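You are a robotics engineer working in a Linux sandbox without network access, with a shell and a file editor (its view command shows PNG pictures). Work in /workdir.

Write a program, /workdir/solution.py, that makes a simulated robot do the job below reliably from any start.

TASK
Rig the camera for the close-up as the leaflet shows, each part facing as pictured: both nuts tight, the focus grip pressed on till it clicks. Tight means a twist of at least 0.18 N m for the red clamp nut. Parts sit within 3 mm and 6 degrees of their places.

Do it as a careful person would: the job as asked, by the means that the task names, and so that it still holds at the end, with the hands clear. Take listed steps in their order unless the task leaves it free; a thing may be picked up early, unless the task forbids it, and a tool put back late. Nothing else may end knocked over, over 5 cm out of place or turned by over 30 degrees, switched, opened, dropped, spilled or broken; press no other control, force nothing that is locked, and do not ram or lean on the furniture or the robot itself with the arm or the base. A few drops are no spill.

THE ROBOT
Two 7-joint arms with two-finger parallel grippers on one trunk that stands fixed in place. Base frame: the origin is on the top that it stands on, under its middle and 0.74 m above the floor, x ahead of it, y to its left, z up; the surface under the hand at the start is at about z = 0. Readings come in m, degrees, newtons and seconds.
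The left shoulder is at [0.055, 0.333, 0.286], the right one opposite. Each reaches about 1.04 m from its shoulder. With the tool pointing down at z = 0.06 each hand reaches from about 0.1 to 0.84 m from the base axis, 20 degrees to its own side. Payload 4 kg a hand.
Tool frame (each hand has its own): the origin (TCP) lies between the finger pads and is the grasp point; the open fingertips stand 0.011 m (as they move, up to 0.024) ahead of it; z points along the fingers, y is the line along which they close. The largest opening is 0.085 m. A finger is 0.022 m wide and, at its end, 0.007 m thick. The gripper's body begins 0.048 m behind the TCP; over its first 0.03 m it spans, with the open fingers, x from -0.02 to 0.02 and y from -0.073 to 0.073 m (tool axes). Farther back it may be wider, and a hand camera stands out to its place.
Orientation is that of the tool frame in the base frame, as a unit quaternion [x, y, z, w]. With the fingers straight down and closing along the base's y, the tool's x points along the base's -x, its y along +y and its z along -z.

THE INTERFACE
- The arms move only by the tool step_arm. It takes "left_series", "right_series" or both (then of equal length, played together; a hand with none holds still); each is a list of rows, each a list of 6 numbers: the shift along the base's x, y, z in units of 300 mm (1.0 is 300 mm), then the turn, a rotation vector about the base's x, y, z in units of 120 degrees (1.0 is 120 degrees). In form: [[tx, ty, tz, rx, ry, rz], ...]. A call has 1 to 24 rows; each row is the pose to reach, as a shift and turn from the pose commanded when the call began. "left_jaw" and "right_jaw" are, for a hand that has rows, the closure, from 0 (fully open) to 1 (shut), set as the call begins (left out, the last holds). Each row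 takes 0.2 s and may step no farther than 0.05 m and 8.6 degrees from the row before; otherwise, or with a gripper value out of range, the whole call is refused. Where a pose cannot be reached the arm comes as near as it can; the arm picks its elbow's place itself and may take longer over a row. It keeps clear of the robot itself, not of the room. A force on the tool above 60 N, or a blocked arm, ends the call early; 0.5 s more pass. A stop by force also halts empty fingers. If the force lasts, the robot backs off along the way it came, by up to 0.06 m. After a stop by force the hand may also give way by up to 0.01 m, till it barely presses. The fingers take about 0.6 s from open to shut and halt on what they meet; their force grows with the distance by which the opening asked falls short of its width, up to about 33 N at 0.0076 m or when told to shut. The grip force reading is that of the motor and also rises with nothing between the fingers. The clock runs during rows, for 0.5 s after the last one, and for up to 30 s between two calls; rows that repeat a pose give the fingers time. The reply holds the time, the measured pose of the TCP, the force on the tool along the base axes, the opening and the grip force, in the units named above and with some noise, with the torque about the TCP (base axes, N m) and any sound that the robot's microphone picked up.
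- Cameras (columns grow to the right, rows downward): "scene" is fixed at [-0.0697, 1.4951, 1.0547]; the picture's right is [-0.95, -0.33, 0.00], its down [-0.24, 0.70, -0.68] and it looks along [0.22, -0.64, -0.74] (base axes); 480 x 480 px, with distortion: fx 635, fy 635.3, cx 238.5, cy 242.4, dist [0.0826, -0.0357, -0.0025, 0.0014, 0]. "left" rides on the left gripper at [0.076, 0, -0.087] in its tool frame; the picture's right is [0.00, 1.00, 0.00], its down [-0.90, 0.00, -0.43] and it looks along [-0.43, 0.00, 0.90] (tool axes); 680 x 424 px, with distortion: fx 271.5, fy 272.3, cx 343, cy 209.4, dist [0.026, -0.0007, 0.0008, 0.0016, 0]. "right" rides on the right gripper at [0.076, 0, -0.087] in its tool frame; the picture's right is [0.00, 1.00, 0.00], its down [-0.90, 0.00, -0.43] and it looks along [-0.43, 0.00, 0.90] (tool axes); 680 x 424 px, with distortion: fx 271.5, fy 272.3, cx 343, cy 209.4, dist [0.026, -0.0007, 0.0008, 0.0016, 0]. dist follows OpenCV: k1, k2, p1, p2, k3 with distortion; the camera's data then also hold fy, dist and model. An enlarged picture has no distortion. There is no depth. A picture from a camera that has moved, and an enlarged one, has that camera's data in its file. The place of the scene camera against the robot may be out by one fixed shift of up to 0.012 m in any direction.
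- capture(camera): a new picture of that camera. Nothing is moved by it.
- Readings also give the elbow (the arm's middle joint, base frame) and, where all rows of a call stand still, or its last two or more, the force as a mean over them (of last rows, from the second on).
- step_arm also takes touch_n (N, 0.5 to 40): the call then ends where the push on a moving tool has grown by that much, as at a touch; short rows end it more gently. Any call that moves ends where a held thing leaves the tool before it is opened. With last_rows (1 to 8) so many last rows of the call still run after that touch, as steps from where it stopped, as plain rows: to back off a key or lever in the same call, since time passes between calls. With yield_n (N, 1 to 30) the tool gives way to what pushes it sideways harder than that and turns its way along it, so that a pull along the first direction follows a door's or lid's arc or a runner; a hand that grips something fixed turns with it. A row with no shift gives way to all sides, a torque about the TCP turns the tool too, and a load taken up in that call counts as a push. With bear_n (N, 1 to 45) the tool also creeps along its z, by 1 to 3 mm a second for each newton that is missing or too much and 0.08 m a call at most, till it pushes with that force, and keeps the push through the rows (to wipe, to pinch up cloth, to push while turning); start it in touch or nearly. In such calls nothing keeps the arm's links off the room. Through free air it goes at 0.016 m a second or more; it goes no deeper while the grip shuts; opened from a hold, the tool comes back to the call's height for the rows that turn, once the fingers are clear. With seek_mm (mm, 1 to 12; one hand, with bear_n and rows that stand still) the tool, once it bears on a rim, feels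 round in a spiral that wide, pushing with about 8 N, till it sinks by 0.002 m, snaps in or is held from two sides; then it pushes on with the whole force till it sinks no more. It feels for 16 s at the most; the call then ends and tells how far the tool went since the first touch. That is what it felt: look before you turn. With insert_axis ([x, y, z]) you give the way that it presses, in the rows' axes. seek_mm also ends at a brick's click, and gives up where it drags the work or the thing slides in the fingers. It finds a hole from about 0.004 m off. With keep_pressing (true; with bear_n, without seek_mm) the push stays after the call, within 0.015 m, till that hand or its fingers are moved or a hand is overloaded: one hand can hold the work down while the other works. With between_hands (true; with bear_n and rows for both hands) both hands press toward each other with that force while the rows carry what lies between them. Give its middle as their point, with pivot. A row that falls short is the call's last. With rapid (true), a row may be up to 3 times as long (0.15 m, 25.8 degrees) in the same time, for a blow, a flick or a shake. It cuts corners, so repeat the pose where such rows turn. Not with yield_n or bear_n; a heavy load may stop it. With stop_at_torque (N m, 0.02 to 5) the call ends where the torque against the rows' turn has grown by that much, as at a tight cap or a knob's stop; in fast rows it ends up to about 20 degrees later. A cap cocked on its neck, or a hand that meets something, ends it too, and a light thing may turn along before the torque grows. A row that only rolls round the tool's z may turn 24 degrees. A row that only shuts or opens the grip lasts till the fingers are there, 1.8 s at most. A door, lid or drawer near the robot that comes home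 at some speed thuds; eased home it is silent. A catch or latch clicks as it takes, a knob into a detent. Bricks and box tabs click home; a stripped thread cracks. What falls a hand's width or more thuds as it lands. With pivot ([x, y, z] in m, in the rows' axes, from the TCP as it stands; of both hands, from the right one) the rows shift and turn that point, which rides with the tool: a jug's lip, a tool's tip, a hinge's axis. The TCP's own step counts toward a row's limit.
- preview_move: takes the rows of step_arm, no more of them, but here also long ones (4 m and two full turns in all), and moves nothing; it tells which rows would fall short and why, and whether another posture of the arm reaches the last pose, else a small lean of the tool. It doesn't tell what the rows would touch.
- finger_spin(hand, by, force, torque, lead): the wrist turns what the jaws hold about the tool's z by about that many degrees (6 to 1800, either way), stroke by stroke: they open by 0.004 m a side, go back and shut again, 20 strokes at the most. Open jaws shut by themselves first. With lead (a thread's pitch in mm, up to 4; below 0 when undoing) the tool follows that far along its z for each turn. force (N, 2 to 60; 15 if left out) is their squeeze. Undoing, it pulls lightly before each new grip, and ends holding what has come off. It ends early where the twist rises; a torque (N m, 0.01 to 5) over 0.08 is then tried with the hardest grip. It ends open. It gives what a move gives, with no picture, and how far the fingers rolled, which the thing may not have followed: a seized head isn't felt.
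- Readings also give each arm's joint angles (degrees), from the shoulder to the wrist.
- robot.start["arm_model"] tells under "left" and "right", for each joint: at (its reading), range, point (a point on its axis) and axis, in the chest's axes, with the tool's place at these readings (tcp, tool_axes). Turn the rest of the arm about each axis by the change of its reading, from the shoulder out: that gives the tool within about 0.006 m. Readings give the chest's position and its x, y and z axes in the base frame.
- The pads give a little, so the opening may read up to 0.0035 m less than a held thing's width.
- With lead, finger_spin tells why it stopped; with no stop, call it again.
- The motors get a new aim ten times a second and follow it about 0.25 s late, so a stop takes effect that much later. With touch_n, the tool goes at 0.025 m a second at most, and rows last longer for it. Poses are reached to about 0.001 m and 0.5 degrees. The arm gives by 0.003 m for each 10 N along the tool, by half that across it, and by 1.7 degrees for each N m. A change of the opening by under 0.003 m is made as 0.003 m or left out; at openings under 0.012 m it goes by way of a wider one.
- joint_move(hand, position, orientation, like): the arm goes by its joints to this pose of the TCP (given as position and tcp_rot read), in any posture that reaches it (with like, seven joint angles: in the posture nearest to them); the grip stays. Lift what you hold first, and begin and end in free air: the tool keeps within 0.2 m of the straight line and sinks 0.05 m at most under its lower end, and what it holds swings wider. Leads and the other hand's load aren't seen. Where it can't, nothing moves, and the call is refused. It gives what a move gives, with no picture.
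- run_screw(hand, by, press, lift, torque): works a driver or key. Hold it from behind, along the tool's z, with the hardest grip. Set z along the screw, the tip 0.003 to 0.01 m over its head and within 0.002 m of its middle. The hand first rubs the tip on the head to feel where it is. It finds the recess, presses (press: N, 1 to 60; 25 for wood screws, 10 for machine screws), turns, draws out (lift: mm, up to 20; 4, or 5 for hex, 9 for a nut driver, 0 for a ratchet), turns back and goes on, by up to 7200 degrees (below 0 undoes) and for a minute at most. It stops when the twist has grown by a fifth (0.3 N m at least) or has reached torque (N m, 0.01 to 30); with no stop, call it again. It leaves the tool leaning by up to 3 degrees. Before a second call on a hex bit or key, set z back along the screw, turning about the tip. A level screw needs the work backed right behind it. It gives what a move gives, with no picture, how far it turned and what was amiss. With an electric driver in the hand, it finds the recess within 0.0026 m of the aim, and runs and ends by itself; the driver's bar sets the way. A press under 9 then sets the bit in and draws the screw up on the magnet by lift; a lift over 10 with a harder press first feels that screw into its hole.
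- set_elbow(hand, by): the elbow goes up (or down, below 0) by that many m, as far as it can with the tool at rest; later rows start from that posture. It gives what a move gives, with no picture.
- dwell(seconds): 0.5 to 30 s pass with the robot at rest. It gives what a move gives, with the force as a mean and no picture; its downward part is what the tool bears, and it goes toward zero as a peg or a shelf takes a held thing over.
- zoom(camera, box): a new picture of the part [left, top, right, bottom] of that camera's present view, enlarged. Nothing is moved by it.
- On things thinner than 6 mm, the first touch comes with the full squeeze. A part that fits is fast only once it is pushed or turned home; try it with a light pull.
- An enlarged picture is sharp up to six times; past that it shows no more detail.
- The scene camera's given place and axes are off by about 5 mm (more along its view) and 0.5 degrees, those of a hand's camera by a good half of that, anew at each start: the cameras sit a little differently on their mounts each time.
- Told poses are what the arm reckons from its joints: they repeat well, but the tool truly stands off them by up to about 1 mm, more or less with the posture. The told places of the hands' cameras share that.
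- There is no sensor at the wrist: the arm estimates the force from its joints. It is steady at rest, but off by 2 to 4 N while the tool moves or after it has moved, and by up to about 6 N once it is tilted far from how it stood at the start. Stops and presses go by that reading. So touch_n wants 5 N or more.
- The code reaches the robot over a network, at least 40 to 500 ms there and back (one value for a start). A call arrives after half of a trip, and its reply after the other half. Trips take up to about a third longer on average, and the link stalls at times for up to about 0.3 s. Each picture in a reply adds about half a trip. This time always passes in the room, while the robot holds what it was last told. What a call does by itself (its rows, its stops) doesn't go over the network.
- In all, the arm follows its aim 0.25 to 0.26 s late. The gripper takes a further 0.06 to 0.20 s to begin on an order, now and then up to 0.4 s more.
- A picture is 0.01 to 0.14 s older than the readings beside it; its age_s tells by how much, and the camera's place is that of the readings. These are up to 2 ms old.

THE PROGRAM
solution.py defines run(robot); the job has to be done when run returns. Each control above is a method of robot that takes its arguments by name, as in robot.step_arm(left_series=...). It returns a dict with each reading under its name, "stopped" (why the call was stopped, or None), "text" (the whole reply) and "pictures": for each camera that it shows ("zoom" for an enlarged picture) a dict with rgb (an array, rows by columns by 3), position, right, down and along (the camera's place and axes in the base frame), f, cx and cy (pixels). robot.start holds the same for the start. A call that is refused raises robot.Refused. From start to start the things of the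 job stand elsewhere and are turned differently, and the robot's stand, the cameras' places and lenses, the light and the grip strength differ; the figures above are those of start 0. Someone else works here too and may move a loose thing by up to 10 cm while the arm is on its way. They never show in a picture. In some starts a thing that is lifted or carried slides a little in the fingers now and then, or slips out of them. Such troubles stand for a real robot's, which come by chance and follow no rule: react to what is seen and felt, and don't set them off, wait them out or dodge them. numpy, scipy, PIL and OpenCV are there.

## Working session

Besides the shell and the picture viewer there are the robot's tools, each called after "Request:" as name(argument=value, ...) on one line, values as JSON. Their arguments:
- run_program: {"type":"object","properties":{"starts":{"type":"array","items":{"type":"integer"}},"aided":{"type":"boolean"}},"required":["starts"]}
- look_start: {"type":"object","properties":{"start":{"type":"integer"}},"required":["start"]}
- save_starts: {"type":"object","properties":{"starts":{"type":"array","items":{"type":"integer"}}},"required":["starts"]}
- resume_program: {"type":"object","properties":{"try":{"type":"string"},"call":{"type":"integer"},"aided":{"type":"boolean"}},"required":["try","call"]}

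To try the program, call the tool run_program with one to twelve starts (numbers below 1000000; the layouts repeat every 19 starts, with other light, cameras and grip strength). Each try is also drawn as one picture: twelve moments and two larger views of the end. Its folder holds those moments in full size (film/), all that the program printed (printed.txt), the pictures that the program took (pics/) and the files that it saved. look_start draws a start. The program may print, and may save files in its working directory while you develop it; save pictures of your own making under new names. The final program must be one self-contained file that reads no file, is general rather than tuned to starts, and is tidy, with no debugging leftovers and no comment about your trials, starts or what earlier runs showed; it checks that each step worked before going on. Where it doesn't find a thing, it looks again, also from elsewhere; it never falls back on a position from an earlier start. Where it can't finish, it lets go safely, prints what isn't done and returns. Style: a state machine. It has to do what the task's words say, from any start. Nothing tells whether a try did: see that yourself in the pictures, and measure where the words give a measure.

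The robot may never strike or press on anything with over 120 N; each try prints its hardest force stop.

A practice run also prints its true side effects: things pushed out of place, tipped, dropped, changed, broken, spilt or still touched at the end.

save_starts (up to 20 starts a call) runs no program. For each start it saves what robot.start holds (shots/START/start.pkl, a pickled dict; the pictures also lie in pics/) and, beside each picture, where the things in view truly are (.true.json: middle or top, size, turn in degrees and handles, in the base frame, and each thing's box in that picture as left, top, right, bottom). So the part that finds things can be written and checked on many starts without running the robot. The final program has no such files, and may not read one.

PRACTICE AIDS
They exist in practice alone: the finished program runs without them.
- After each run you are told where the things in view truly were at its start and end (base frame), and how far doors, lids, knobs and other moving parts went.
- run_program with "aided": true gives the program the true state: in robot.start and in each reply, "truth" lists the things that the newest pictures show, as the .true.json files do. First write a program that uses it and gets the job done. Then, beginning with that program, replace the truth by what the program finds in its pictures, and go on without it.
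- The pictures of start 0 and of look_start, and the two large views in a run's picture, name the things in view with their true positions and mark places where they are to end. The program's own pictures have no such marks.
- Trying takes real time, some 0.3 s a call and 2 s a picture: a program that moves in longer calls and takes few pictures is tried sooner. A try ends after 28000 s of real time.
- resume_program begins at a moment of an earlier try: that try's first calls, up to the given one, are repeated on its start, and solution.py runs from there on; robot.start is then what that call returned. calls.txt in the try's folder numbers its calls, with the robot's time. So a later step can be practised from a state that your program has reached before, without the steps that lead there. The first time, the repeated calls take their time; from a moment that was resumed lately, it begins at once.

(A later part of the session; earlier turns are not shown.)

```bash
cd /workdir; ls; ls w w/src; wc -l w/src/*; cat w/ed.py; cat w/build.sh
```

```text
data
pics
runs
shots
solution.py
start0
w
w:
a.png
b.png
base.py
build.sh
dbg.py
ed.py
exp_survey.py
exp_t.py
fit2.py
fit3.py
fit4.py
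fitdims.py
ld.py
models0.py
mont.py
n.sh
o1.txt
o2.txt
o3.txt
rect.py
scenes0.png
scenes1.png
show.py
src
src_v1
src_v2
t_bench.py
t_held.py
t_insp.py
t_load.py
t_map.py
t_plan.py
t_post.py
t_slide.py
t_sweep.py
t_sweep2.py
tri.py

w/src:
10_geometry.py
20_parts.py
30_vision.py
40_bench.py
50_arm.py
60_planner.py
70_pilot.py
80_job.py
   230 w/src/10_geometry.py
   239 w/src/20_parts.py
   367 w/src/30_vision.py
   212 w/src/40_bench.py
   241 w/src/50_arm.py
   288 w/src/60_planner.py
   200 w/src/70_pilot.py
   304 w/src/80_job.py
  2081 total
def sub(f, a, b, n=1):
    p='/workdir/w/src/'+f; s=open(p).read()
    assert s.count(a)>=1, (f,a)
    if n==1: assert s.count(a)==1, (f,a,s.count(a))
    open(p,'w').write(s.replace(a,b))
def cut(f, a, b, new):
    p='/workdir/w/src/'+f; s=open(p).read()
    assert s.count(a)==1, (f,a,s.count(a))
    i=s.index(a); j=s.index(b,i+1) if b else len(s)
    open(p,'w').write(s[:i]+new+s[j:])
G,P,V,B,A,L,T,J='10_geometry.py 20_parts.py 30_vision.py 40_bench.py 50_arm.py 60_planner.py 70_pilot.py 80_job.py'.split()
#!/bin/bash
# usage: build.sh [extra files...]
cd /workdir
cat w/src/*.py "$@" > solution.py
python3 -c "import ast;ast.parse(open('solution.py').read())"
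```

```bash
cd /workdir; cat w/src/00* w/src/10* w/src/20*
```

```text
import math
from collections import Counter
from contextlib import suppress
from dataclasses import dataclass, replace
from functools import cached_property, lru_cache
from itertools import product

import cv2
import numpy as np
from scipy.spatial import cKDTree
from scipy.spatial.transform import Rotation

MM = 0.001
UP = np.array([0.0, 0.0, 1.0])
DARK, METAL, WHITE, RED, YELLOW, TEAL, PURPLE, GREEN, ORANGE, BLUE, SLATE, HOLE, CHROME, SCREEN = range(14)


# ---------------------------------------------------------------- poses and solids

def pose(x=0.0, y=0.0, z=0.0, yaw=0.0):
    """A 4 x 4 pose: a shift in metres and a turn about z in degrees."""
    c, s = math.cos(math.radians(yaw)), math.sin(math.radians(yaw))
    return np.array([[c, -s, 0, x], [s, c, 0, y], [0, 0, 1, z], [0, 0, 0, 1.0]])


def shift(vector):
    return pose(*vector)


def turn(axis, degrees):
    result = np.eye(4)
    result[:3, :3] = Rotation.from_rotvec(np.asarray(axis, float) * degrees, degrees=True).as_matrix()
    return result


def inverse(frame):
    result = np.eye(4)
    result[:3, :3] = frame[:3, :3].T
    result[:3, 3] = -frame[:3, :3].T @ frame[:3, 3]
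    return result


def apply(frame, points):
    return np.asarray(points) @ frame[:3, :3].T + frame[:3, 3]


def nudged(frame, step):
    """The frame shifted by step[:3] and turned about its own origin by the rotation vector step[3:]."""
    result = frame.copy()
    result[:3, :3] = Rotation.from_rotvec(step[3:6]).as_matrix() @ frame[:3, :3]
    result[:3, 3] += step[:3]
    return result


def difference(start, end):
    """The step with which `nudged` takes start to end."""
    spin = Rotation.from_matrix(end[:3, :3] @ start[:3, :3].T).as_rotvec()
    return np.r_[end[:3, 3] - start[:3, 3], spin]


def apart(first, second):
    """Distance (m) and angle (degrees) between two poses."""
    step = difference(first, second)
    return np.linalg.norm(step[:3]), math.degrees(np.linalg.norm(step[3:]))


def yaw_of(frame):
    return math.degrees(math.atan2(frame[1, 0], frame[0, 0]))


def tilt_of(frame):
    """The angle in degrees between a frame's z and the vertical."""
    return math.degrees(math.acos(np.clip(frame[2, 2], -1, 1)))


def raised(frame, height, way=UP):
    return shift(way * height) @ frame


def swivelled(frame, point, axis, degrees):
    """The frame turned about a line through a point; both are given in the base frame."""
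    return shift(point) @ turn(axis, degrees) @ shift(-point) @ frame


def wrap(degrees):
    return (degrees + 180.0) % 360.0 - 180.0


def unit(vectors):
    return vectors / np.maximum(np.linalg.norm(vectors, axis=-1, keepdims=True), 1e-12)


def box(x, y, z, tint, taper=(0, 0)):
    """A convex solid as two rings of corners (mm); the taper narrows the top."""
    def ring(height, dx, dy):
        x0, x1, y0, y1 = x[0] + dx, x[1] - dx, y[0] + dy, y[1] - dy
        return [(x0, y0, height), (x1, y0, height), (x1, y1, height), (x0, y1, height)]
    return np.array(ring(z[0], 0, 0), float), np.array(ring(z[1], *taper), float), tint


def drum(axis, middle, radius, span, tint, end_radius=None, sides=24):
    """A cylinder or cone along x (axis 0) or z (axis 2); middle holds the two other coordinates."""
    angles = np.arange(sides) * 2 * math.pi / sides

    def ring(r, at):
        a, b, c = middle[0] + r * np.cos(angles), middle[1] + r * np.sin(angles), np.full(sides, float(at))
        return np.stack([c, a, b] if axis == 0 else [a, b, c], axis=1)
    return ring(radius, span[0]), ring(end_radius or radius, span[1]), tint


def both(half):
    return (-half, half)


class Shape:
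    """A rigid thing made of convex solids, in its own frame; its edges are rounded by `fillet` mm."""

    def __init__(self, solids, fillet=0.0):
        self.fillet = fillet * MM
        self.rings = [(low * MM, high * MM) for low, high, _ in solids]
        normals, offsets, tints, starts, edges, bounds = [], [], [], [], [], []
        for low, high, tint in solids:
            low, high, n, first = low * MM, high * MM, len(low), len(normals)
            corners = np.vstack([low, high])
            faces = [np.array([low[i], low[(i + 1) % n], high[(i + 1) % n], high[i]]) for i in range(n)]
            for face in faces + [low, high]:
                spokes = face - face.mean(0)
                normal = unit(np.cross(spokes, np.roll(spokes, -1, 0)).sum(0) * 1e12)
                normal *= np.sign(normal @ (face.mean(0) - corners.mean(0)))
                normals.append(normal)
                offsets.append(normal @ face.mean(0))
                tints.append(tint)
            for i in range(n):
                j = (i + 1) % n
                edges.append((low[i], high[i], first + (i - 1) % n, first + i, n > 8))
                edges.append((low[i], low[j], first + i, first + n, False))
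                edges.append((high[i], high[j], first + i, first + n + 1, False))
            starts.append(first)
            bounds.append((corners.min(0), corners.max(0)))
        self.normals, self.offsets, self.tints = np.array(normals), np.array(offsets), np.array(tints)
        self.starts, self.bounds = np.array(starts), np.array(bounds)
        self.tails, self.heads, self.left, self.right, self.smooth = (np.array(v) for v in zip(*edges))
        self.vertices = np.vstack([ring for rings in self.rings for ring in rings])
        self.low, self.high = self.bounds[:, 0].min(0), self.bounds[:, 1].max(0)
        self.middle = (self.low + self.high) / 2
        self.radius = np.linalg.norm(self.high - self.low) / 2
        self.corners = np.stack(np.meshgrid(*zip(self.low, self.high)), -1).reshape(-1, 3)

    def distance(self, points):
        """A lower bound on each point's distance from the shape, below zero inside it."""
        return np.maximum.reduceat(points @ self.normals.T - self.offsets, self.starts, axis=1).min(1)

    def grounded(self, frame):
        """The frame lifted or lowered till the shape touches the table."""
        return raised(frame, -apply(frame, self.vertices)[:, 2].min())

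    def skin(self, spacing):
        """Points spread over the surface of the solids."""
        points = []
        for low, high in self.rings:
            ring = np.hstack([low, high])
            lengths = np.r_[0, np.cumsum(np.linalg.norm(np.roll(low, -1, 0) - low, axis=1))]
            marks = np.arange(0, lengths[-1], spacing)
            if len(low) <= 8:
                marks = np.r_[marks, lengths[:-1]]
            ring = np.stack([np.interp(marks, lengths, np.r_[column, column[0]]) for column in ring.T], 1)
            rows = int(np.linalg.norm(high - low, axis=1).max() / spacing) + 2
            points += [ring[:, :3] + (ring[:, 3:] - ring[:, :3]) * t for t in np.linspace(0, 1, rows)]
            for cap in (ring[:, :3], ring[:, 3:]):
                rows = int(np.linalg.norm(cap - cap.mean(0), axis=1).min() / spacing) + 1
                points += [cap.mean(0) + (cap - cap.mean(0)) * t for t in np.arange(rows) / rows]
        points = np.vstack(points)
        return points[np.unique(np.round(points / spacing * 2), axis=0, return_index=True)[1]]

    @cached_property
    def probe(self):
        """Points spread over the faces, away from the edges, for checking colours."""
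        random, points = np.random.default_rng(0), []
        for low, high in self.rings:
            after, later = np.roll(low, -1, 0), np.roll(high, -1, 0)
            hubs = [np.tile(ring.mean(0), (len(low), 1)) for ring in (low, high)]
            for a, b, c in ((low, after, high), (after, later, high), (hubs[0], low, after), (hubs[1], high, later)):
                areas = np.linalg.norm(np.cross(b - a, c - a), axis=1) * 90 / self.radius ** 2
                index = np.repeat(np.arange(len(a)), (areas + random.random(len(a))).astype(int))
                mix = random.dirichlet((1.5, 1.5, 1.5), len(index))
                points.append(a[index] * mix[:, :1] + b[index] * mix[:, 1:2] + c[index] * mix[:, 2:])
        return np.vstack(points)

    def cast(self, eye, rays):
        """For unit rays from the eye: the distance to the first hit (inf if none) and the face hit."""
        depth, face = np.full(len(rays), np.inf), np.zeros(len(rays), int)
        near = np.linalg.norm(np.cross(rays, self.middle - eye), axis=1) < self.radius + MM
        if near.any():
            slope = rays[near] @ self.normals.T
            reach = (self.offsets - self.normals @ eye) / np.where(np.abs(slope) < 1e-9, 1e-9, slope)
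            entering = np.where(slope <= -1e-9, reach, -np.inf)
            enter = np.maximum.reduceat(entering, self.starts, axis=1)
            leave = np.minimum.reduceat(np.where(slope > -1e-9, reach, np.inf), self.starts, axis=1)
            enter[(enter > leave) | (enter < 0)] = np.inf
            solid = enter.argmin(1)
            depth[near] = enter.min(1)
            own = np.searchsorted(self.starts, np.arange(len(self.normals)), 'right') - 1 == solid[:, None]
            face[near] = np.where(own, entering, -np.inf).argmax(1)
        return depth, face

    def outline(self, eye, spacing):
        """Points on the edges that can be seen from the eye, with their directions."""
        facing = self.normals @ eye > self.offsets
        a, b = facing[self.left], facing[self.right]
        chosen = np.flatnonzero(np.where(self.smooth, a != b, a | b) & (self.tints[self.left] < CHROME))
        lengths = np.linalg.norm(self.heads - self.tails, axis=1)[chosen]
        marks = np.arange(spacing / 2, lengths.sum(), spacing)
        index = np.searchsorted(np.cumsum(lengths), marks)
        share = 1 - (np.cumsum(lengths)[index] - marks) / lengths[index]
        edge = chosen[index]
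        along = self.heads[edge] - self.tails[edge]
        points = self.tails[edge] + along * share[:, None]
        rays, distance = unit(points - eye), np.linalg.norm(points - eye, axis=1)
        aside = unit(np.cross(along, rays)) * 0.15 * MM
        depth, face = self.cast(eye, np.vstack([rays, unit(points + aside - eye), unit(points - aside - eye)]))
        (own, one, two), (_, face1, face2) = np.minimum(depth, 9).reshape(3, -1), face.reshape(3, -1)
        seam = ((np.abs(one - two) < 2 * MM) & (self.tints[face1] == self.tints[face2])
                & ((self.normals[face1] * self.normals[face2]).sum(1) > 0.95))
        keep = (own > distance - 0.3 * MM) & ~seam
        left, right = self.normals[self.left[edge]], self.normals[self.right[edge]]
        outward = np.where((a != b)[edge, None], unit(aside), unit(left + right))
        outward *= np.sign((outward * (left + right)).sum(1))[:, None]
        inset = np.maximum((outward * (left + right)).sum(1) - 1, 0) * (np.abs((left * right).sum(1)) < 0.1)
        inset *= self.tints[self.left[edge]] != HOLE
        return (points - outward * (inset * self.fillet)[:, None])[keep], unit(along[keep])


# ---------------------------------------------------------------- the kit (all sizes in mm)
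# The sled's x runs from the camera toward the hood; its focus block is on the -y side.

def span(sign, a, b):
    return sorted((sign * a, sign * b))


def tenon(x, y, z):
    return [box(x, y, (z[0], z[1] - 2), METAL), box(x, y, (z[1] - 2, z[1]), METAL, (1.2, 1.2))]


def opening(x, y, top):
    return box(x, y, (top - 1, top + 0.05), HOLE)


def socket(x, y):
    return box(both(x / 2), both(y / 2), (-0.05, 1), HOLE)


def bore(radius, bottom, top):
    return drum(2, (0, 0), radius, (bottom - 0.05, top + 0.05), HOLE, sides=16)


def pin(middle, radius, z):
    return [drum(2, middle, radius, (z[0], z[1] - 1), METAL, sides=12),
            drum(2, middle, radius, (z[1] - 1, z[1]), METAL, radius - 1, sides=12)]


def sled_shape():
    solids = [box(both(154.5), both(50), (0, 15), DARK), box((1, 39), (-85.7, -49), (0, 29.7), DARK),
              *pin((20, -68), 4.1, (29.7, 42.3)), box((26, 40.2), both(12), (15, 53.4), METAL),
              box((62, 98.2), both(19), (15, 37.8), METAL), *tenon((71.9, 88.2), both(12.1), (37.8, 47.2)),
              box((-83.1, -17), both(19), (15, 39.8), METAL), *tenon((-70.2, -29.8), both(8.1), (39.8, 52.3))]
    for end in (-1, 1):
        saddle = span(end, 123, 147.3)
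        solids += [box(span(end, 147.3, 154.2), both(50), (15, 45.9), METAL), box(saddle, both(50), (15, 22.3), METAL),
                   *pin((end * STUD, 0), 3, (34.2, 64.2))]
        for y in (both(22), (38, 50), (-50, -38)):
            solids += [box(saddle, y, (22.3, 31.2), METAL), box(saddle, y, (31.2, 34.2), METAL, (0, 1.9))]
    return Shape(solids, 0.7)


def camera_shape():
    solids = [box(both(35), both(29), (0, 71.8), DARK), opening((-31.1, -8.9), both(19.1), 71.8),
              opening((-3.2, 2.1), both(12.6), 71.8), *tenon((14.9, 27.1), both(12.1), (71.8, 81)),
              box((35, 46.1), both(29.1), (4, 9), METAL), box((-28, 8), (-29.05, -28), (45, 65), SCREEN),
              socket(41.4, 17.2)]
    for side in (-1, 1):
        solids += [box((35, 46.1), span(side, 25.6, 29.1), (9, 50), METAL),
                   box((39.8, 46.1), span(side, 19.6, 25.6), (9, 50), METAL)]
    return Shape(solids, 0.9)


def floodlight_shape():
    solids = [box(both(14), both(27), (0, 46), TEAL), box((14, 22.8), both(27), (0, 7), TEAL), socket(11, 11)]
    for side in (-1, 1):
        solids += [box((14, 22.8), span(side, 22.6, 27), (7, 46), TEAL),
                   box((19.2, 22.8), span(side, 19, 22.6), (7, 46), TEAL)]
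    return Shape(solids, 0.7)


def lens_shape():
    rings = [(25, -31.1, -28, METAL), (19.1, -28, -20, CHROME), (24, -20, 24, DARK), (24, 24, 27.2, YELLOW),
             (24, 27.2, 32, DARK)]
    return Shape([drum(0, (0, 0), radius, (a, b), tint, sides=32) for radius, a, b, tint in rings])


def hood_shape():
    slots = [opening(span(side, 8.3, 15.7), both(31), 78) for side in (-1, 1)]
    return plain(48, 76, 78, DARK, 1.0, *slots, box(both(24.05), both(23.5), (21.5, 65.7), HOLE), socket(17.3, 25.2))


def filter_shape(tint):
    sides = [box(both(3), span(side, 22.4, 30), (7.6, 51.6), tint) for side in (-1, 1)]
    return Shape([*sides, *(box(both(3), both(30), z, tint) for z in ((0, 7.6), (51.6, 85)))], 0.5)


def bar_shape():
    tenons = [solid for y in (-60, 0, 60) for solid in tenon(both(5), (y - 5, y + 5), (14, 25.2))]
    return plain(26, 156, 14, METAL, 0.4, *tenons, socket(13.2, 25.2))


def microphone_shape():
    return plain(24.2, 24.2, 18, DARK, 1.3, socket(11, 11), drum(0, (0, 29), 9, (-30, -4.3), CHROME),
                 drum(0, (0, 29), 12, (-4.3, 28.5), PURPLE), drum(0, (0, 29), 12, (28.5, 34), PURPLE, 8))


def card_rack_shape():
    cuts = (-80, -63.6, -56.4, -23.6, -16.4, 17.2, 22.8, 57.2, 62.8, 80)
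    return Shape([box(both(80), both(33), (0, 4), SLATE)]
                 + [box(cuts[i:i + 2], both(33), (4, 19.7), SLATE) for i in range(0, 10, 2)], 0.3)


def sloped(foot, top, half, height, tint):
    """A solid whose extent in x changes from foot to top."""
    return box(foot, both(half), (0, 0), tint)[0], box(top, both(half), (height, height), tint)[0], tint


def trunk_shape():
    pole = drum(2, (0, 0), 19, (110, 0), DARK, sides=8)[0], drum(2, (-170, 0), 24, (800, 0), DARK, sides=8)[0], DARK
    return Shape([drum(2, (0, 0), 46, (0, 55), DARK, sides=12), drum(2, (0, 0), 36, (55, 92), DARK, sides=12),
                  box((-110, 73), both(27), (92, 122), DARK), pole])


def plain(x, y, height, tint, fillet, *extras):
    return Shape([box(both(x / 2), both(y / 2), (0, height), tint), *extras], fillet)


STUD = 134.7
SHAPES = {
    'sled': sled_shape(),
    'rod': Shape([drum(0, (0, 0), 7.4, both(146), DARK)]),
    'clamp': plain(24, 90, 12, METAL, 0.3, bore(3.7, 0, 12)),
    'nut': Shape([drum(2, (0, 0), 8, (0, 5), RED), drum(2, (0, 0), 14.3, (5, 18.2), RED), bore(3.2, 0, 18.2)], 0.5),
    'grip': Shape([drum(2, (0, 0), 15.6, (0, 20.4), WHITE), bore(4.3, 0, 1)]),
    'camera': camera_shape(),
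    'lens': lens_shape(),
    'cartridge': plain(4.1, 24, 36, BLUE, 0.1),
    'battery': plain(21, 37, 50, YELLOW, 0.3),
    'hood': hood_shape(),
    'green': filter_shape(GREEN),
    'orange': filter_shape(ORANGE),
    'bar': bar_shape(),
    'floodlight': floodlight_shape(),
    'microphone': microphone_shape(),
    'monitor': plain(68, 22, 52, DARK, 1.6, box(both(30), (-11.05, -10), (5, 47), SCREEN), socket(11, 11)),
    'diffuser': plain(4.2, 44, 60, WHITE, 0.1),
    'card rack': card_rack_shape(),
    'rod rack': Shape([box(span(end, 92, 108.2), both(40.3), (0, 11.6), SLATE) for end in (-1, 1)]
                      + [box(both(92), both(5.9), (0, 4.2), SLATE)], 0.3),
    'leaflet': Shape([sloped((0, 3), (149, 152), 210, 262, WHITE)]),
    'leaflet stand': Shape([sloped((0, 193), (149, 155), 211, 264, WHITE)]),
    'trunk': trunk_shape(),
    'column': Shape([drum(2, (0, 0), 48, (0, 190), WHITE, sides=16), drum(2, (0, 0), 62, (190, 340), WHITE, sides=16)]),
}


@dataclass(frozen=True)
class Hold:
    """A way to grip a part: closing along its y (across 0) or its x (across 90), with sizes in mm."""
    across: float
    width: float
    height: float
    spot: tuple = (0, 0)
    cost: float = 0.0


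@dataclass(frozen=True)
class Kind:
    """How a part is told apart and handled; heights are in mm.

    period: its look repeats every so many degrees about z (0 for a round one)
    proof: the least score that counts as having found it
    holds: how it is held for fitting, with the height of the fingertips
    rest: its origin's height where it lies ready
    guide: how far above its seat the guides begin
    drop: how far above its seat it is let go
    pitch: how far the hand may lean while fitting it
    falls: the turns, as rotation vectors in degrees, that it may lie in after a fall
    rolls: how it is held to roll it upright again, with the height of the pads' middle
    """
    period: int
    proof: float
    holds: tuple = ()
    rest: float = 0.0
    guide: float = 0.0
    drop: float = 0.0
    pitch: float = 36.0
    falls: tuple = ()
    rolls: tuple = ()


STANDING, INVERTED = (0, 0, 0), (0, 180, 0)
ON_FRONT, ON_BACK, ON_LEFT, ON_RIGHT = (0, 90, 0), (0, -90, 0), (-90, 0, 0), (90, 0, 0)
SIDES = (ON_FRONT, ON_BACK, ON_LEFT, ON_RIGHT)


def card(thickness, width, height, exposed, guide, proof):
    holds = (Hold(90, thickness, height - exposed), Hold(0, width, height - exposed, cost=6))
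    return Kind(180, proof, holds, rest=4, guide=guide, falls=(ON_FRONT,), rolls=(Hold(0, width, height - 5.8),))


KINDS = {
    'sled': Kind(360, 0.33),
    'card rack': Kind(180, 0.3),
    'rod rack': Kind(180, 0.33),
    'rod': Kind(180, 0.5, (Hold(0, 14.8, -4.5, (-2, 0)), *(Hold(0, 14.8, -4.5, (x, 0), 4) for x in both(30))),
                rest=13.6, guide=24, pitch=24),
    'camera': Kind(360, 0.35, (Hold(0, 58, 42, (-1, 0)), Hold(0, 58, 56, (-1, 0), 0.6), Hold(90, 70, 56, cost=2)),
                   guide=13, falls=(*SIDES, (0, -170, 0)), rolls=(Hold(0, 58, 36), Hold(90, 70, 62))),
    'hood': Kind(180, 0.45, (Hold(90, 48, 65), Hold(0, 76, 52, cost=0.4), Hold(90, 48, 45, cost=0.1)),
                 guide=10, falls=(ON_FRONT, ON_LEFT, INVERTED), rolls=(Hold(0, 76, 39), Hold(90, 48, 39))),
    'lens': Kind(360, 0.35, (Hold(0, 48, -9, (2, 0)),),
                 rest=24.7, guide=60, falls=(ON_FRONT, ON_BACK), rolls=(Hold(0, 48, 0, (2, 0)),)),
    'bar': Kind(180, 0.35, (Hold(90, 26, 3, (0, 27)), Hold(90, 26, 3, (0, -27))),
                guide=10, pitch=24, falls=(ON_FRONT, INVERTED)),
    'floodlight': Kind(360, 0.3, (Hold(0, 54, 22, (1, 0)), Hold(90, 36.8, 26, (4.4, 0), 2)), guide=12, drop=0.7,
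                       falls=(*SIDES, INVERTED), rolls=(Hold(0, 54, 23), Hold(90, 36.8, 23, (4.4, 0)))),
    'battery': Kind(180, 0.4, (Hold(0, 37, 35), Hold(90, 21, 30, cost=1)),
                    guide=31, falls=(ON_FRONT, ON_LEFT), rolls=(Hold(0, 37, 25), Hold(90, 21, 25))),
    'microphone': Kind(360, 0.38, (Hold(0, 24, 9),), guide=12, drop=0.4,
                       falls=(ON_LEFT, ON_RIGHT, (0, 44, 0), (0, -48, 0)), rolls=(Hold(90, 64, 29, (2, 0)),)),
    'monitor': Kind(360, 0.45, (Hold(0, 22, 28), Hold(90, 68, 28, cost=0.6)), guide=12, drop=0.7,
                    falls=(*SIDES, INVERTED), rolls=(Hold(0, 22, 26), Hold(90, 68, 26))),
    'clamp': Kind(180, 0.42, (Hold(90, 24, 2), *(Hold(90, 24, 4.5, (0, y), 0.1 + abs(y) / 16) for y in (0, 32, -32))),
                  guide=27, drop=5.8, pitch=0, falls=(ON_FRONT,)),
    'grip': Kind(0, 0.42, (Hold(0, 31, 5),),
                 guide=13, drop=1.5, pitch=0, falls=(ON_FRONT, INVERTED), rolls=(Hold(0, 31, 10),)),
    'nut': Kind(0, 0.4, (Hold(0, 28.6, 6.5),),
                guide=15, drop=5, pitch=0, falls=(ON_FRONT, INVERTED), rolls=(Hold(0, 28.6, 11.6),)),
    'green': card(6, 60, 85, 16, 66, 0.3),
    'orange': card(6, 60, 85, 16, 66, 0.33),
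    'cartridge': card(4.1, 24, 36, 15, 17, 0.23),
    'diffuser': card(4.2, 44, 60, 16, 40, 0.26),
}
CARDS = ('green', 'orange', 'cartridge', 'diffuser')


def lying(kind, spin):
    """A part's pose on the bare table, turned by a rotation vector, with its middle over the origin."""
    return SHAPES[kind].grounded(turn(spin, 1) @ shift(-SHAPES[kind].middle))


# The leaflet's steps in their order: the part, what it sits on, and where in that thing's frame.
LEAFLET = [
    ('rod', 'sled', (0, 30, 29.8)), ('rod', 'sled', (0, -30, 29.8)),
    ('clamp', 'sled', (-134.5, 0, 37.3)), ('clamp', 'sled', (134.5, 0, 37.3)),
    ('nut', 'sled', (-STUD, 0, 49.3)), ('nut', 'sled', (STUD, 0, 49.3)), ('grip', 'sled', (20, -68, 30)),
    ('camera', 'sled', (-50, 0, 39.8)),
    ('lens', 'camera', (66.9, 0, 37.6)),
    ('cartridge', 'camera', (-0.55, 0, 55.8)), ('battery', 'camera', (-20, 0, 41.8)),
    ('hood', 'sled', (80, 0, 37.8)),
    ('orange', 'hood', (-12, 0, 13)), ('green', 'hood', (12, 0, 13)),
    ('bar', 'camera', (21, 0, 71.8)),
    ('microphone', 'bar', (0, 0, 14)), ('floodlight', 'bar', (0, 60, 14)), ('monitor', 'bar', (0, -60, 14)),
    ('diffuser', 'floodlight', (16.6, 0, 7)),
]cat: 'w/src/00*': No such file or directory
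```

```bash
cd /workdir; cat w/src/30*
```

```text
# ---------------------------------------------------------------- pictures and fitting

HUES = {RED: (2, 14, 0.4), YELLOW: (55, 22, 0.2), TEAL: (182, 16, 0.25), PURPLE: (286, 18, 0.25),
        GREEN: (128, 28, 0.25), ORANGE: (25, 14, 0.4), BLUE: (220, 14, 0.35), SLATE: (214, 16, 0.13)}
TABLE_POINTS = np.stack(np.meshgrid(np.arange(0, 0.52, 0.012), np.arange(-0.6, 1.1, 0.012), [0]), -1).reshape(-1, 3)


def slack(x, y, z, *degrees):
    """How freely a fit may shift (mm) and turn a thing."""
    return np.r_[np.array([x, y, z]) * MM, np.radians(degrees)]


ON_TABLE = slack(30, 30, 0.2, 0.06, 0.06, 29)
ASKEW = slack(6, 6, 10, 8, 8, 8)


def ramp(values, zero, one):
    return np.clip((values - zero) / (one - zero), 0, 1)


def likeness(colours, tint):
    """How well colours (rows by columns by 3, relative to the table's grey) suit a tint, from 0 to 1."""
    hue, saturation, value = np.moveaxis(cv2.cvtColor(colours.astype(np.float32), cv2.COLOR_RGB2HSV), -1, 0)
    saturation = saturation * value / (value + 0.1)
    if tint in HUES:
        middle, spread, least = HUES[tint]
        return ramp(np.abs(wrap(hue - middle)), spread * 1.4, spread * 0.7) * ramp(saturation, least * 0.6, least * 1.2)
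    if tint == SCREEN:
        return ramp(value, 0.5, 0.8)
    zero, one = {DARK: (0.95, 0.6), HOLE: (0.9, 0.5), METAL: (0.7, 1.3), WHITE: (0.9, 1.3), CHROME: (0, 1.2)}[tint]
    return ramp(value, zero, one) * ramp(saturation, 0.32, 0.18)


def sample(image, pixels):
    return cv2.remap(image, pixels.astype(np.float32), None, cv2.INTER_LINEAR, borderMode=cv2.BORDER_CONSTANT)


def structure(image, blur):
    """The colour structure tensor (xx, xy, yy) of an image, relative to its local brightness."""
    image = cv2.GaussianBlur(image.astype(np.float32), (0, 0), blur)
    level = cv2.blur(cv2.blur(image.mean(2), (15, 15)), (15, 15))[..., None] + 25
    gx, gy = (cv2.Sobel(image, cv2.CV_32F, dx, 1 - dx) * ((blur + 0.6) / 8) / level for dx in (1, 0))
    third = np.full((1, 3), 1 / 3, np.float32)
    return np.dstack([cv2.transform(product, third) for product in (gx * gx, gx * gy, gy * gy)])


def edge_strength(tensor, nx, ny):
    """How strong an edge with this normal is, less what points the other way."""
    xx, xy, yy = np.moveaxis(tensor, -1, 0)
    across = xx * (nx * nx) + xy * (2 * nx * ny) + yy * (ny * ny)
    return np.sqrt(np.maximum(across, 0)) - 1.5 * np.sqrt(np.maximum(xx + yy - across, 0))


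class View:
    """An undistorted picture with the poses of its camera (x right, y down, z along the view) and of the tool."""

    def __init__(self, rgb, frame, f, cx, cy, blockers=(), tool=None):
        self.rgb, self.frame, self.f, self.centre, self.tool = rgb, frame, f, np.array([cx, cy]), tool
        self.size = np.array(rgb.shape[1::-1])
        self.blockers = list(blockers)
        self.tensors = {}

    @property
    def eye(self):
        return self.frame[:3, 3]

    @cached_property
    def grey(self):
        """The table's colour in this picture."""
        points = TABLE_POINTS[self.sees(TABLE_POINTS)]
        colours = sample(self.rgb, self.project(points)[None])[0] if len(points) else np.zeros((0, 3))
        colours = colours[(np.ptp(colours, axis=1) < 0.3 * colours.max(1)) & (colours.min(1) > 70)]
        return np.median(colours, 0).astype(np.float32) if len(colours) > 8 else np.full(3, 150, np.float32)

    @cached_property
    def open_area(self):
        """A coarse mask (one cell for 4 x 4 pixels) of what no blocker hides."""
        pixels = np.stack(np.meshgrid(*(np.arange(1.5, n, 4) for n in self.size)), -1)
        rays, free = self.rays(pixels.reshape(-1, 2)), np.ones(pixels.shape[:2], bool)
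        for shape, frame in self.blockers:
            free &= np.isinf(shape.cast(apply(inverse(frame), self.eye), rays @ frame[:3, :3])[0]).reshape(free.shape)
        return cv2.erode(np.float32(free), np.ones((3, 3)), borderValue=0)

    def project(self, points):
        local = (points - self.eye) @ self.frame[:3, :3]
        return local[..., :2] / np.maximum(local[..., 2:], 1e-6) * self.f + self.centre

    def rays(self, pixels):
        local = (np.asarray(pixels, float) - self.centre) / self.f
        return unit(np.concatenate([local, np.ones_like(local[..., :1])], -1) @ self.frame[:3, :3].T)

    def inside(self, pixels, margin=2):
        return ((pixels > margin) & (pixels < self.size - 1 - margin)).all(-1)

    def sees(self, points, others=()):
        """Which points are in the picture and not behind a blocker or one of the (shape, pose) pairs."""
        seen = self.inside(self.project(points))
        seen[seen] = ~hidden(self.eye, points[seen], self.blockers + list(others))
        return seen

    def tensor(self, blur):
        if blur not in self.tensors:
            self.tensors[blur] = structure(self.rgb, blur)
        return self.tensors[blur]


def hidden(eye, points, solids):
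    """Which points lie behind one of the (shape, pose) pairs as seen from the eye."""
    result = np.zeros(len(points), bool)
    if not len(points):
        return result
    rays, distance = unit(points - eye), np.linalg.norm(points - eye, axis=1)
    for shape, frame in solids:
        toward = apply(frame, shape.middle) - eye
        if toward @ toward - (rays @ toward).max() ** 2 < shape.radius ** 2:
            result |= shape.cast(apply(inverse(frame), eye), rays @ frame[:3, :3])[0] < distance - 0.6 * MM
    return result


@dataclass
class Edges:
    """Model edge points in one view and the picture's edges near each; offsets are in metres."""
    view: View
    points: np.ndarray
    normals: np.ndarray
    offsets: np.ndarray
    weights: np.ndarray
    pixel: float
    spacing: float

    @property
    def matched(self):
        tolerance = max(1.2 * self.pixel, 0.45 * MM)
        return np.minimum((self.weights * (np.abs(self.offsets) < tolerance)).max(1) * 2, 1)


def find_edges(view, shape, frame, reach, others=()):
    if not view.inside(view.project(apply(frame, np.vstack([shape.corners, shape.middle]))), -60).any():
        return None
    pixel = np.linalg.norm(apply(frame, shape.middle) - view.eye) / view.f
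    spacing = max(2.5 * pixel, shape.radius / 70)
    points, along = shape.outline(apply(inverse(frame), view.eye), spacing)
    points, along = apply(frame, points), along @ frame[:3, :3].T
    seen = view.sees(points, others)
    points, along = points[seen], along[seen]
    if not len(points):
        return None
    normals = unit(np.cross(along, points - view.eye))
    pixels = view.project(points)
    tangent = unit(view.project(points + along * MM) - pixels)
    across = tangent[:, ::-1] * [1, -1]
    per_metre = ((view.project(points + normals * MM) - pixels) * across).sum(1) / MM
    blur = 1.6 if reach > 14 * pixel else 0.8
    half = int(min(max(reach / pixel, 4), 90) / blur) + 1
    steps = np.arange(-half, half + 1) * blur
    line = pixels[:, None] + across[:, None] * steps[None, :, None]
    strength = np.mean([edge_strength(sample(view.tensor(blur), line + tangent[:, None] * k * blur),
                                      across[:, :1], across[:, 1:]) for k in (-2, 0, 2)], axis=0)
    before, at, after = strength[:, :-2], strength[:, 1:-1], strength[:, 2:]
    peak = (at > before) & (at >= after) & (at > 0.006)
    fine = (before - after) / (2 * np.minimum(before - 2 * at + after, -1e-9))
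    weights = np.where(peak, at ** 2 / (at ** 2 + 0.03 ** 2) + np.minimum(at, 0.3), 0)
    offsets = (steps[1:-1] + np.where(peak, fine, 0) * blur) / per_metre[:, None]
    best = np.argsort(-weights, axis=1)[:, :6]
    return Edges(view, points, normals, *(np.take_along_axis(v, best, 1) for v in (offsets, weights)), pixel, spacing)


def solve_edges(found, slopes, prior_slopes, prior_gaps, reach):
    """The parameter step that lays the model edges on the picture's, matching ever more strictly."""
    slopes = np.vstack(slopes)
    offsets, weights = (np.vstack([getattr(e, key) for e in found]) for key in ('offsets', 'weights'))
    floor = np.concatenate([np.full(len(e.points), max(0.8 * e.pixel, 0.22 * MM)) for e in found])
    step = np.zeros(slopes.shape[1])
    for spread in np.geomspace(reach / 2, max(reach / 8, 0.2 * MM), 8):
        sigma = np.maximum(spread, floor)
        gaps = offsets - (slopes @ step)[:, None]
        match = weights * np.exp(-0.5 * (gaps / sigma[:, None]) ** 2)
        match /= match.sum(1, keepdims=True) + 0.15
        trust = 1 / (6 * floor) ** 2
        normal = (slopes.T * (match.sum(1) * trust)) @ slopes + prior_slopes.T @ prior_slopes
        step = np.linalg.solve(normal, slopes.T @ ((match * offsets).sum(1) * trust) + prior_slopes.T @ prior_gaps)
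    return step


def shrinking(reach):
    """Ever smaller search distances, ending near a millimetre."""
    return np.geomspace(reach, min(reach, 1.2 * MM), 2 + int(math.log2(max(reach / (2 * MM), 1))))


def slopes_about(edges, origin):
    return np.c_[edges.normals, np.cross(edges.points - origin, edges.normals)]


def edges_of(pieces, frame, views, reach, others):
    """The edges of a rigid set of (shape, pose within the frame) pieces, which may hide each other."""
    placed = [(shape, frame @ offset) for shape, offset in pieces]
    found = (find_edges(view, *piece, reach, placed[:i] + placed[i + 1:] + list(others))
             for view in views for i, piece in enumerate(placed))
    return [edges for edges in found if edges]


def fit(pieces, start, views, reach, freedom=ON_TABLE, others=(), axes=np.eye(3), expected=None):
    """The pose near `start` that suits the pictures' edges.

    The freedom tells how far it may stray from the expected pose, along and about the axes.
    """
    frame, prior = start, np.kron(np.eye(2), axes.T) / freedom[:, None]
    expected = start if expected is None else expected
    for distance in shrinking(reach):
        found = edges_of(pieces, frame, views, distance, others)
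        if found:
            slopes = [slopes_about(e, frame[:3, 3]) for e in found]
            frame = nudged(frame, solve_edges(found, slopes, prior, prior @ difference(frame, expected), distance))
    return frame


def calibrate(pieces, frame, views, correction, reach, others=()):
    """Fits a thing on the table and the camera's seat on the hand together, and corrects the views."""
    start = frame
    prior = np.diag(1 / np.r_[ON_TABLE, [2.5 * MM] * 3, [math.radians(0.35)] * 3])
    for distance in [reach, *shrinking(reach), 1.2 * MM]:
        found = edges_of(pieces, frame, views, distance, others)
        if not found:
            break
        slopes = [np.c_[slopes_about(e, frame[:3, 3]),
                        -slopes_about(e, e.view.eye) @ np.kron(np.eye(2), e.view.frame[:3, :3])] for e in found]
        gaps = np.r_[difference(frame, start), difference(correction, np.eye(4))]
        step = solve_edges(found, slopes, prior, prior @ gaps, distance)
        frame, change = nudged(frame, step[:6]), nudged(np.eye(4), step[6:])
        correction = correction @ change
        for view in views:
            view.frame = view.frame @ change
    return frame, correction


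def alone(shape):
    return [(shape, np.eye(4))]


@dataclass
class Verdict:
    """How well pictures bear out a pose: the shares of edges and colours found, and how much was in view.

    The evidence grows with each edge found and shrinks with each one missed, which tells look-alike poses apart.
    """
    edges: float = 0.0
    colours: float = 0.0
    extent: float = 0.0
    evidence: float = 0.0

    @property
    def score(self):
        return self.edges * (0.3 + 0.7 * self.colours) * self.extent / (self.extent + 0.1)


def judge(shape, frame, views, others=()):
    edges, colours, weights, extent, evidence = [], {}, [], 0.0, 0.0
    skin = apply(frame, shape.probe)
    for view in views:
        found = find_edges(view, shape, frame, MM, others)
        if found is None:
            continue
        rays = unit(skin - view.eye)
        depth, face = shape.cast(apply(inverse(frame), view.eye), rays @ frame[:3, :3])
        front = np.abs(depth - np.linalg.norm(skin - view.eye, axis=1)) < MM
        seen = front & view.sees(skin, others)
        if not seen.any():
            continue
        share = seen.sum() / front.sum()
        extent += share
        edges.append(found.matched.mean())
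        evidence += (found.matched - 0.35).sum() * found.spacing
        weights.append(share ** 2 / max(found.pixel, MM))
        observed, tints = sample(view.rgb, view.project(skin[seen])[None]) / view.grey, shape.tints[face[seen]]
        for tint in set(tints):
            colours.setdefault(tint, []).append(likeness(observed[:, tints == tint], tint)[0])
    if not edges:
        return Verdict()
    colours = [np.concatenate(values) for values in colours.values()]
    colour = np.average([c.mean() for c in colours], weights=[len(c) ** 0.5 for c in colours])
    return Verdict(np.average(edges, weights=weights), colour, extent, evidence * (0.3 + 0.7 * colour))


class Sweep:
    """Pictures laid over each other on level planes, where a thing's upper edges coincide at their height."""
    CELL, LAYER, BINS = 2.5 * MM, 4 * MM, 8

    def __init__(self, views, low, high, border=0.09):
        self.views, self.pad = views, int(border / self.CELL) + 2
        self.origin = np.asarray(low[:2]) - self.pad * self.CELL
        count = ((np.asarray(high[:2]) - low[:2]) / self.CELL).astype(int) + 2 * self.pad
        self.grid = np.stack(np.meshgrid(*(np.arange(n) for n in count)), -1) * self.CELL + self.origin
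        self.maps = {}

    def flattened(self, layer):
        """Each view's colours on the plane, with a weight for how well it sees each cell."""
        x, y = self.origin
        for view in self.views:
            plane = np.array([[self.CELL, 0, x], [0, self.CELL, y], [0, 0, layer * self.LAYER]])
            plane[:, 2] -= view.eye
            lens = np.array([[view.f, 0, view.centre[0]], [0, view.f, view.centre[1]], [0, 0, 1]])
            onto = lens @ view.frame[:3, :3].T @ plane
            flags, size = cv2.INTER_LINEAR | cv2.WARP_INVERSE_MAP, self.grid.shape[1::-1]
            coarse = np.array([[0.25, 0, -0.375], [0, 0.25, -0.375], [0, 0, 1]])
            weight = cv2.warpPerspective(view.open_area, coarse @ onto, size, flags=flags)
            offset = np.float32(self.grid - view.eye[:2])
            weight *= (offset @ view.frame[:2, 2] + plane[2, 2] * view.frame[2, 2] > 0)
            weight /= (1 + (offset ** 2).sum(-1) / plane[2, 2] ** 2) ** 1.5
            if weight.any():
                yield cv2.warpPerspective(view.rgb, onto, size, flags=flags, borderMode=cv2.BORDER_REPLICATE), weight, view

    def prepare(self, layer, tints):
        tints = [tint for tint in tints if (layer, tint) not in self.maps]
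        channels = [] if (layer, -1) in self.maps else list(range(-self.BINS, 0))
        if not tints + channels:
            return
        sums = {key: np.zeros(self.grid.shape[:2], np.float32) for key in tints + channels}
        total = np.full(self.grid.shape[:2], 0.1, np.float32)
        for image, weight, view in self.flattened(layer):
            total += weight
            for tint in tints:
                sums[tint] += likeness(image / view.grey, tint) * weight
            tensor = structure(image, 0.6) if channels else None
            for channel in channels:
                angle = channel * math.pi / self.BINS
                strength = np.maximum(edge_strength(tensor, math.cos(angle), math.sin(angle)), 0)
                sums[channel] += strength / (strength + 0.04) * weight
        for key, values in sums.items():
            levels = np.uint8(values / total * 255 + 0.5)
            self.maps[layer, key] = cv2.dilate(levels, np.ones((3, 3))) if key < 0 else levels

    def tally(self, points, channels):
        """For each place of the origin, the mean of the maps under the points."""
        rows, columns = np.array(self.grid.shape[:2]) - 2 * self.pad
        total = np.zeros((rows, columns), np.uint32)
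        cells = np.clip(np.round(points[:, :2] / self.CELL).astype(int) + self.pad, 0, 2 * self.pad)
        for (i, j), z, channel in zip(cells, points[:, 2], channels):
            total += self.maps[round(z / self.LAYER), channel][j:j + rows, i:i + columns]
        return np.float32(total) / (255 * len(points))

    def search(self, shape, resting, period, count):
        """The likeliest poses of a shape in a resting pose whose look repeats every `period` degrees."""
        above = apply(inverse(resting), UP * 6)
        rim, along = shape.outline(above, shape.radius / 12)
        rim, along = apply(resting, rim), along @ resting[:3, :3].T
        rim, along = rim[np.abs(along[:, 2]) < 0.7], along[np.abs(along[:, 2]) < 0.7]
        rays = unit(shape.probe - above)
        depth, face = shape.cast(above, rays)
        top = np.flatnonzero(np.abs(depth - np.linalg.norm(shape.probe - above, axis=1)) < MM)
        top = top[::len(top) // 40 + 1]
        patches, tints = apply(resting, shape.probe[top]), shape.tints[face[top]]
        for layer in {round(z / self.LAYER) for z in np.r_[rim[:, 2], patches[:, 2]]}:
            self.prepare(layer, set(tints[np.round(patches[:, 2] / self.LAYER) == layer]))
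        yaws = np.arange(0, period, min(15, math.degrees(2.2 * self.CELL / shape.radius)))
        best, best_yaw = 0, 0
        for yaw in yaws:
            spin = pose(yaw=yaw)
            bins = np.round((np.arctan2(along[:, 1], along[:, 0]) + math.radians(yaw + 90)) / math.pi * self.BINS)
            scores = (self.tally(apply(spin, rim), bins.astype(int) % self.BINS - self.BINS)
                      * (0.15 + self.tally(apply(spin, patches), tints)))
            best, best_yaw = np.maximum(best, scores), np.where(scores > best, yaw, best_yaw)
        peaks = np.argwhere(best == cv2.dilate(best, np.ones((9, 9))))
        peaks = peaks[np.argsort(-best[tuple(peaks.T)])[:count]]
        return [(float(best[j, i]), pose(*self.grid[j + self.pad, i + self.pad], 0, best_yaw[j, i]) @ resting)
                for j, i in peaks]
```

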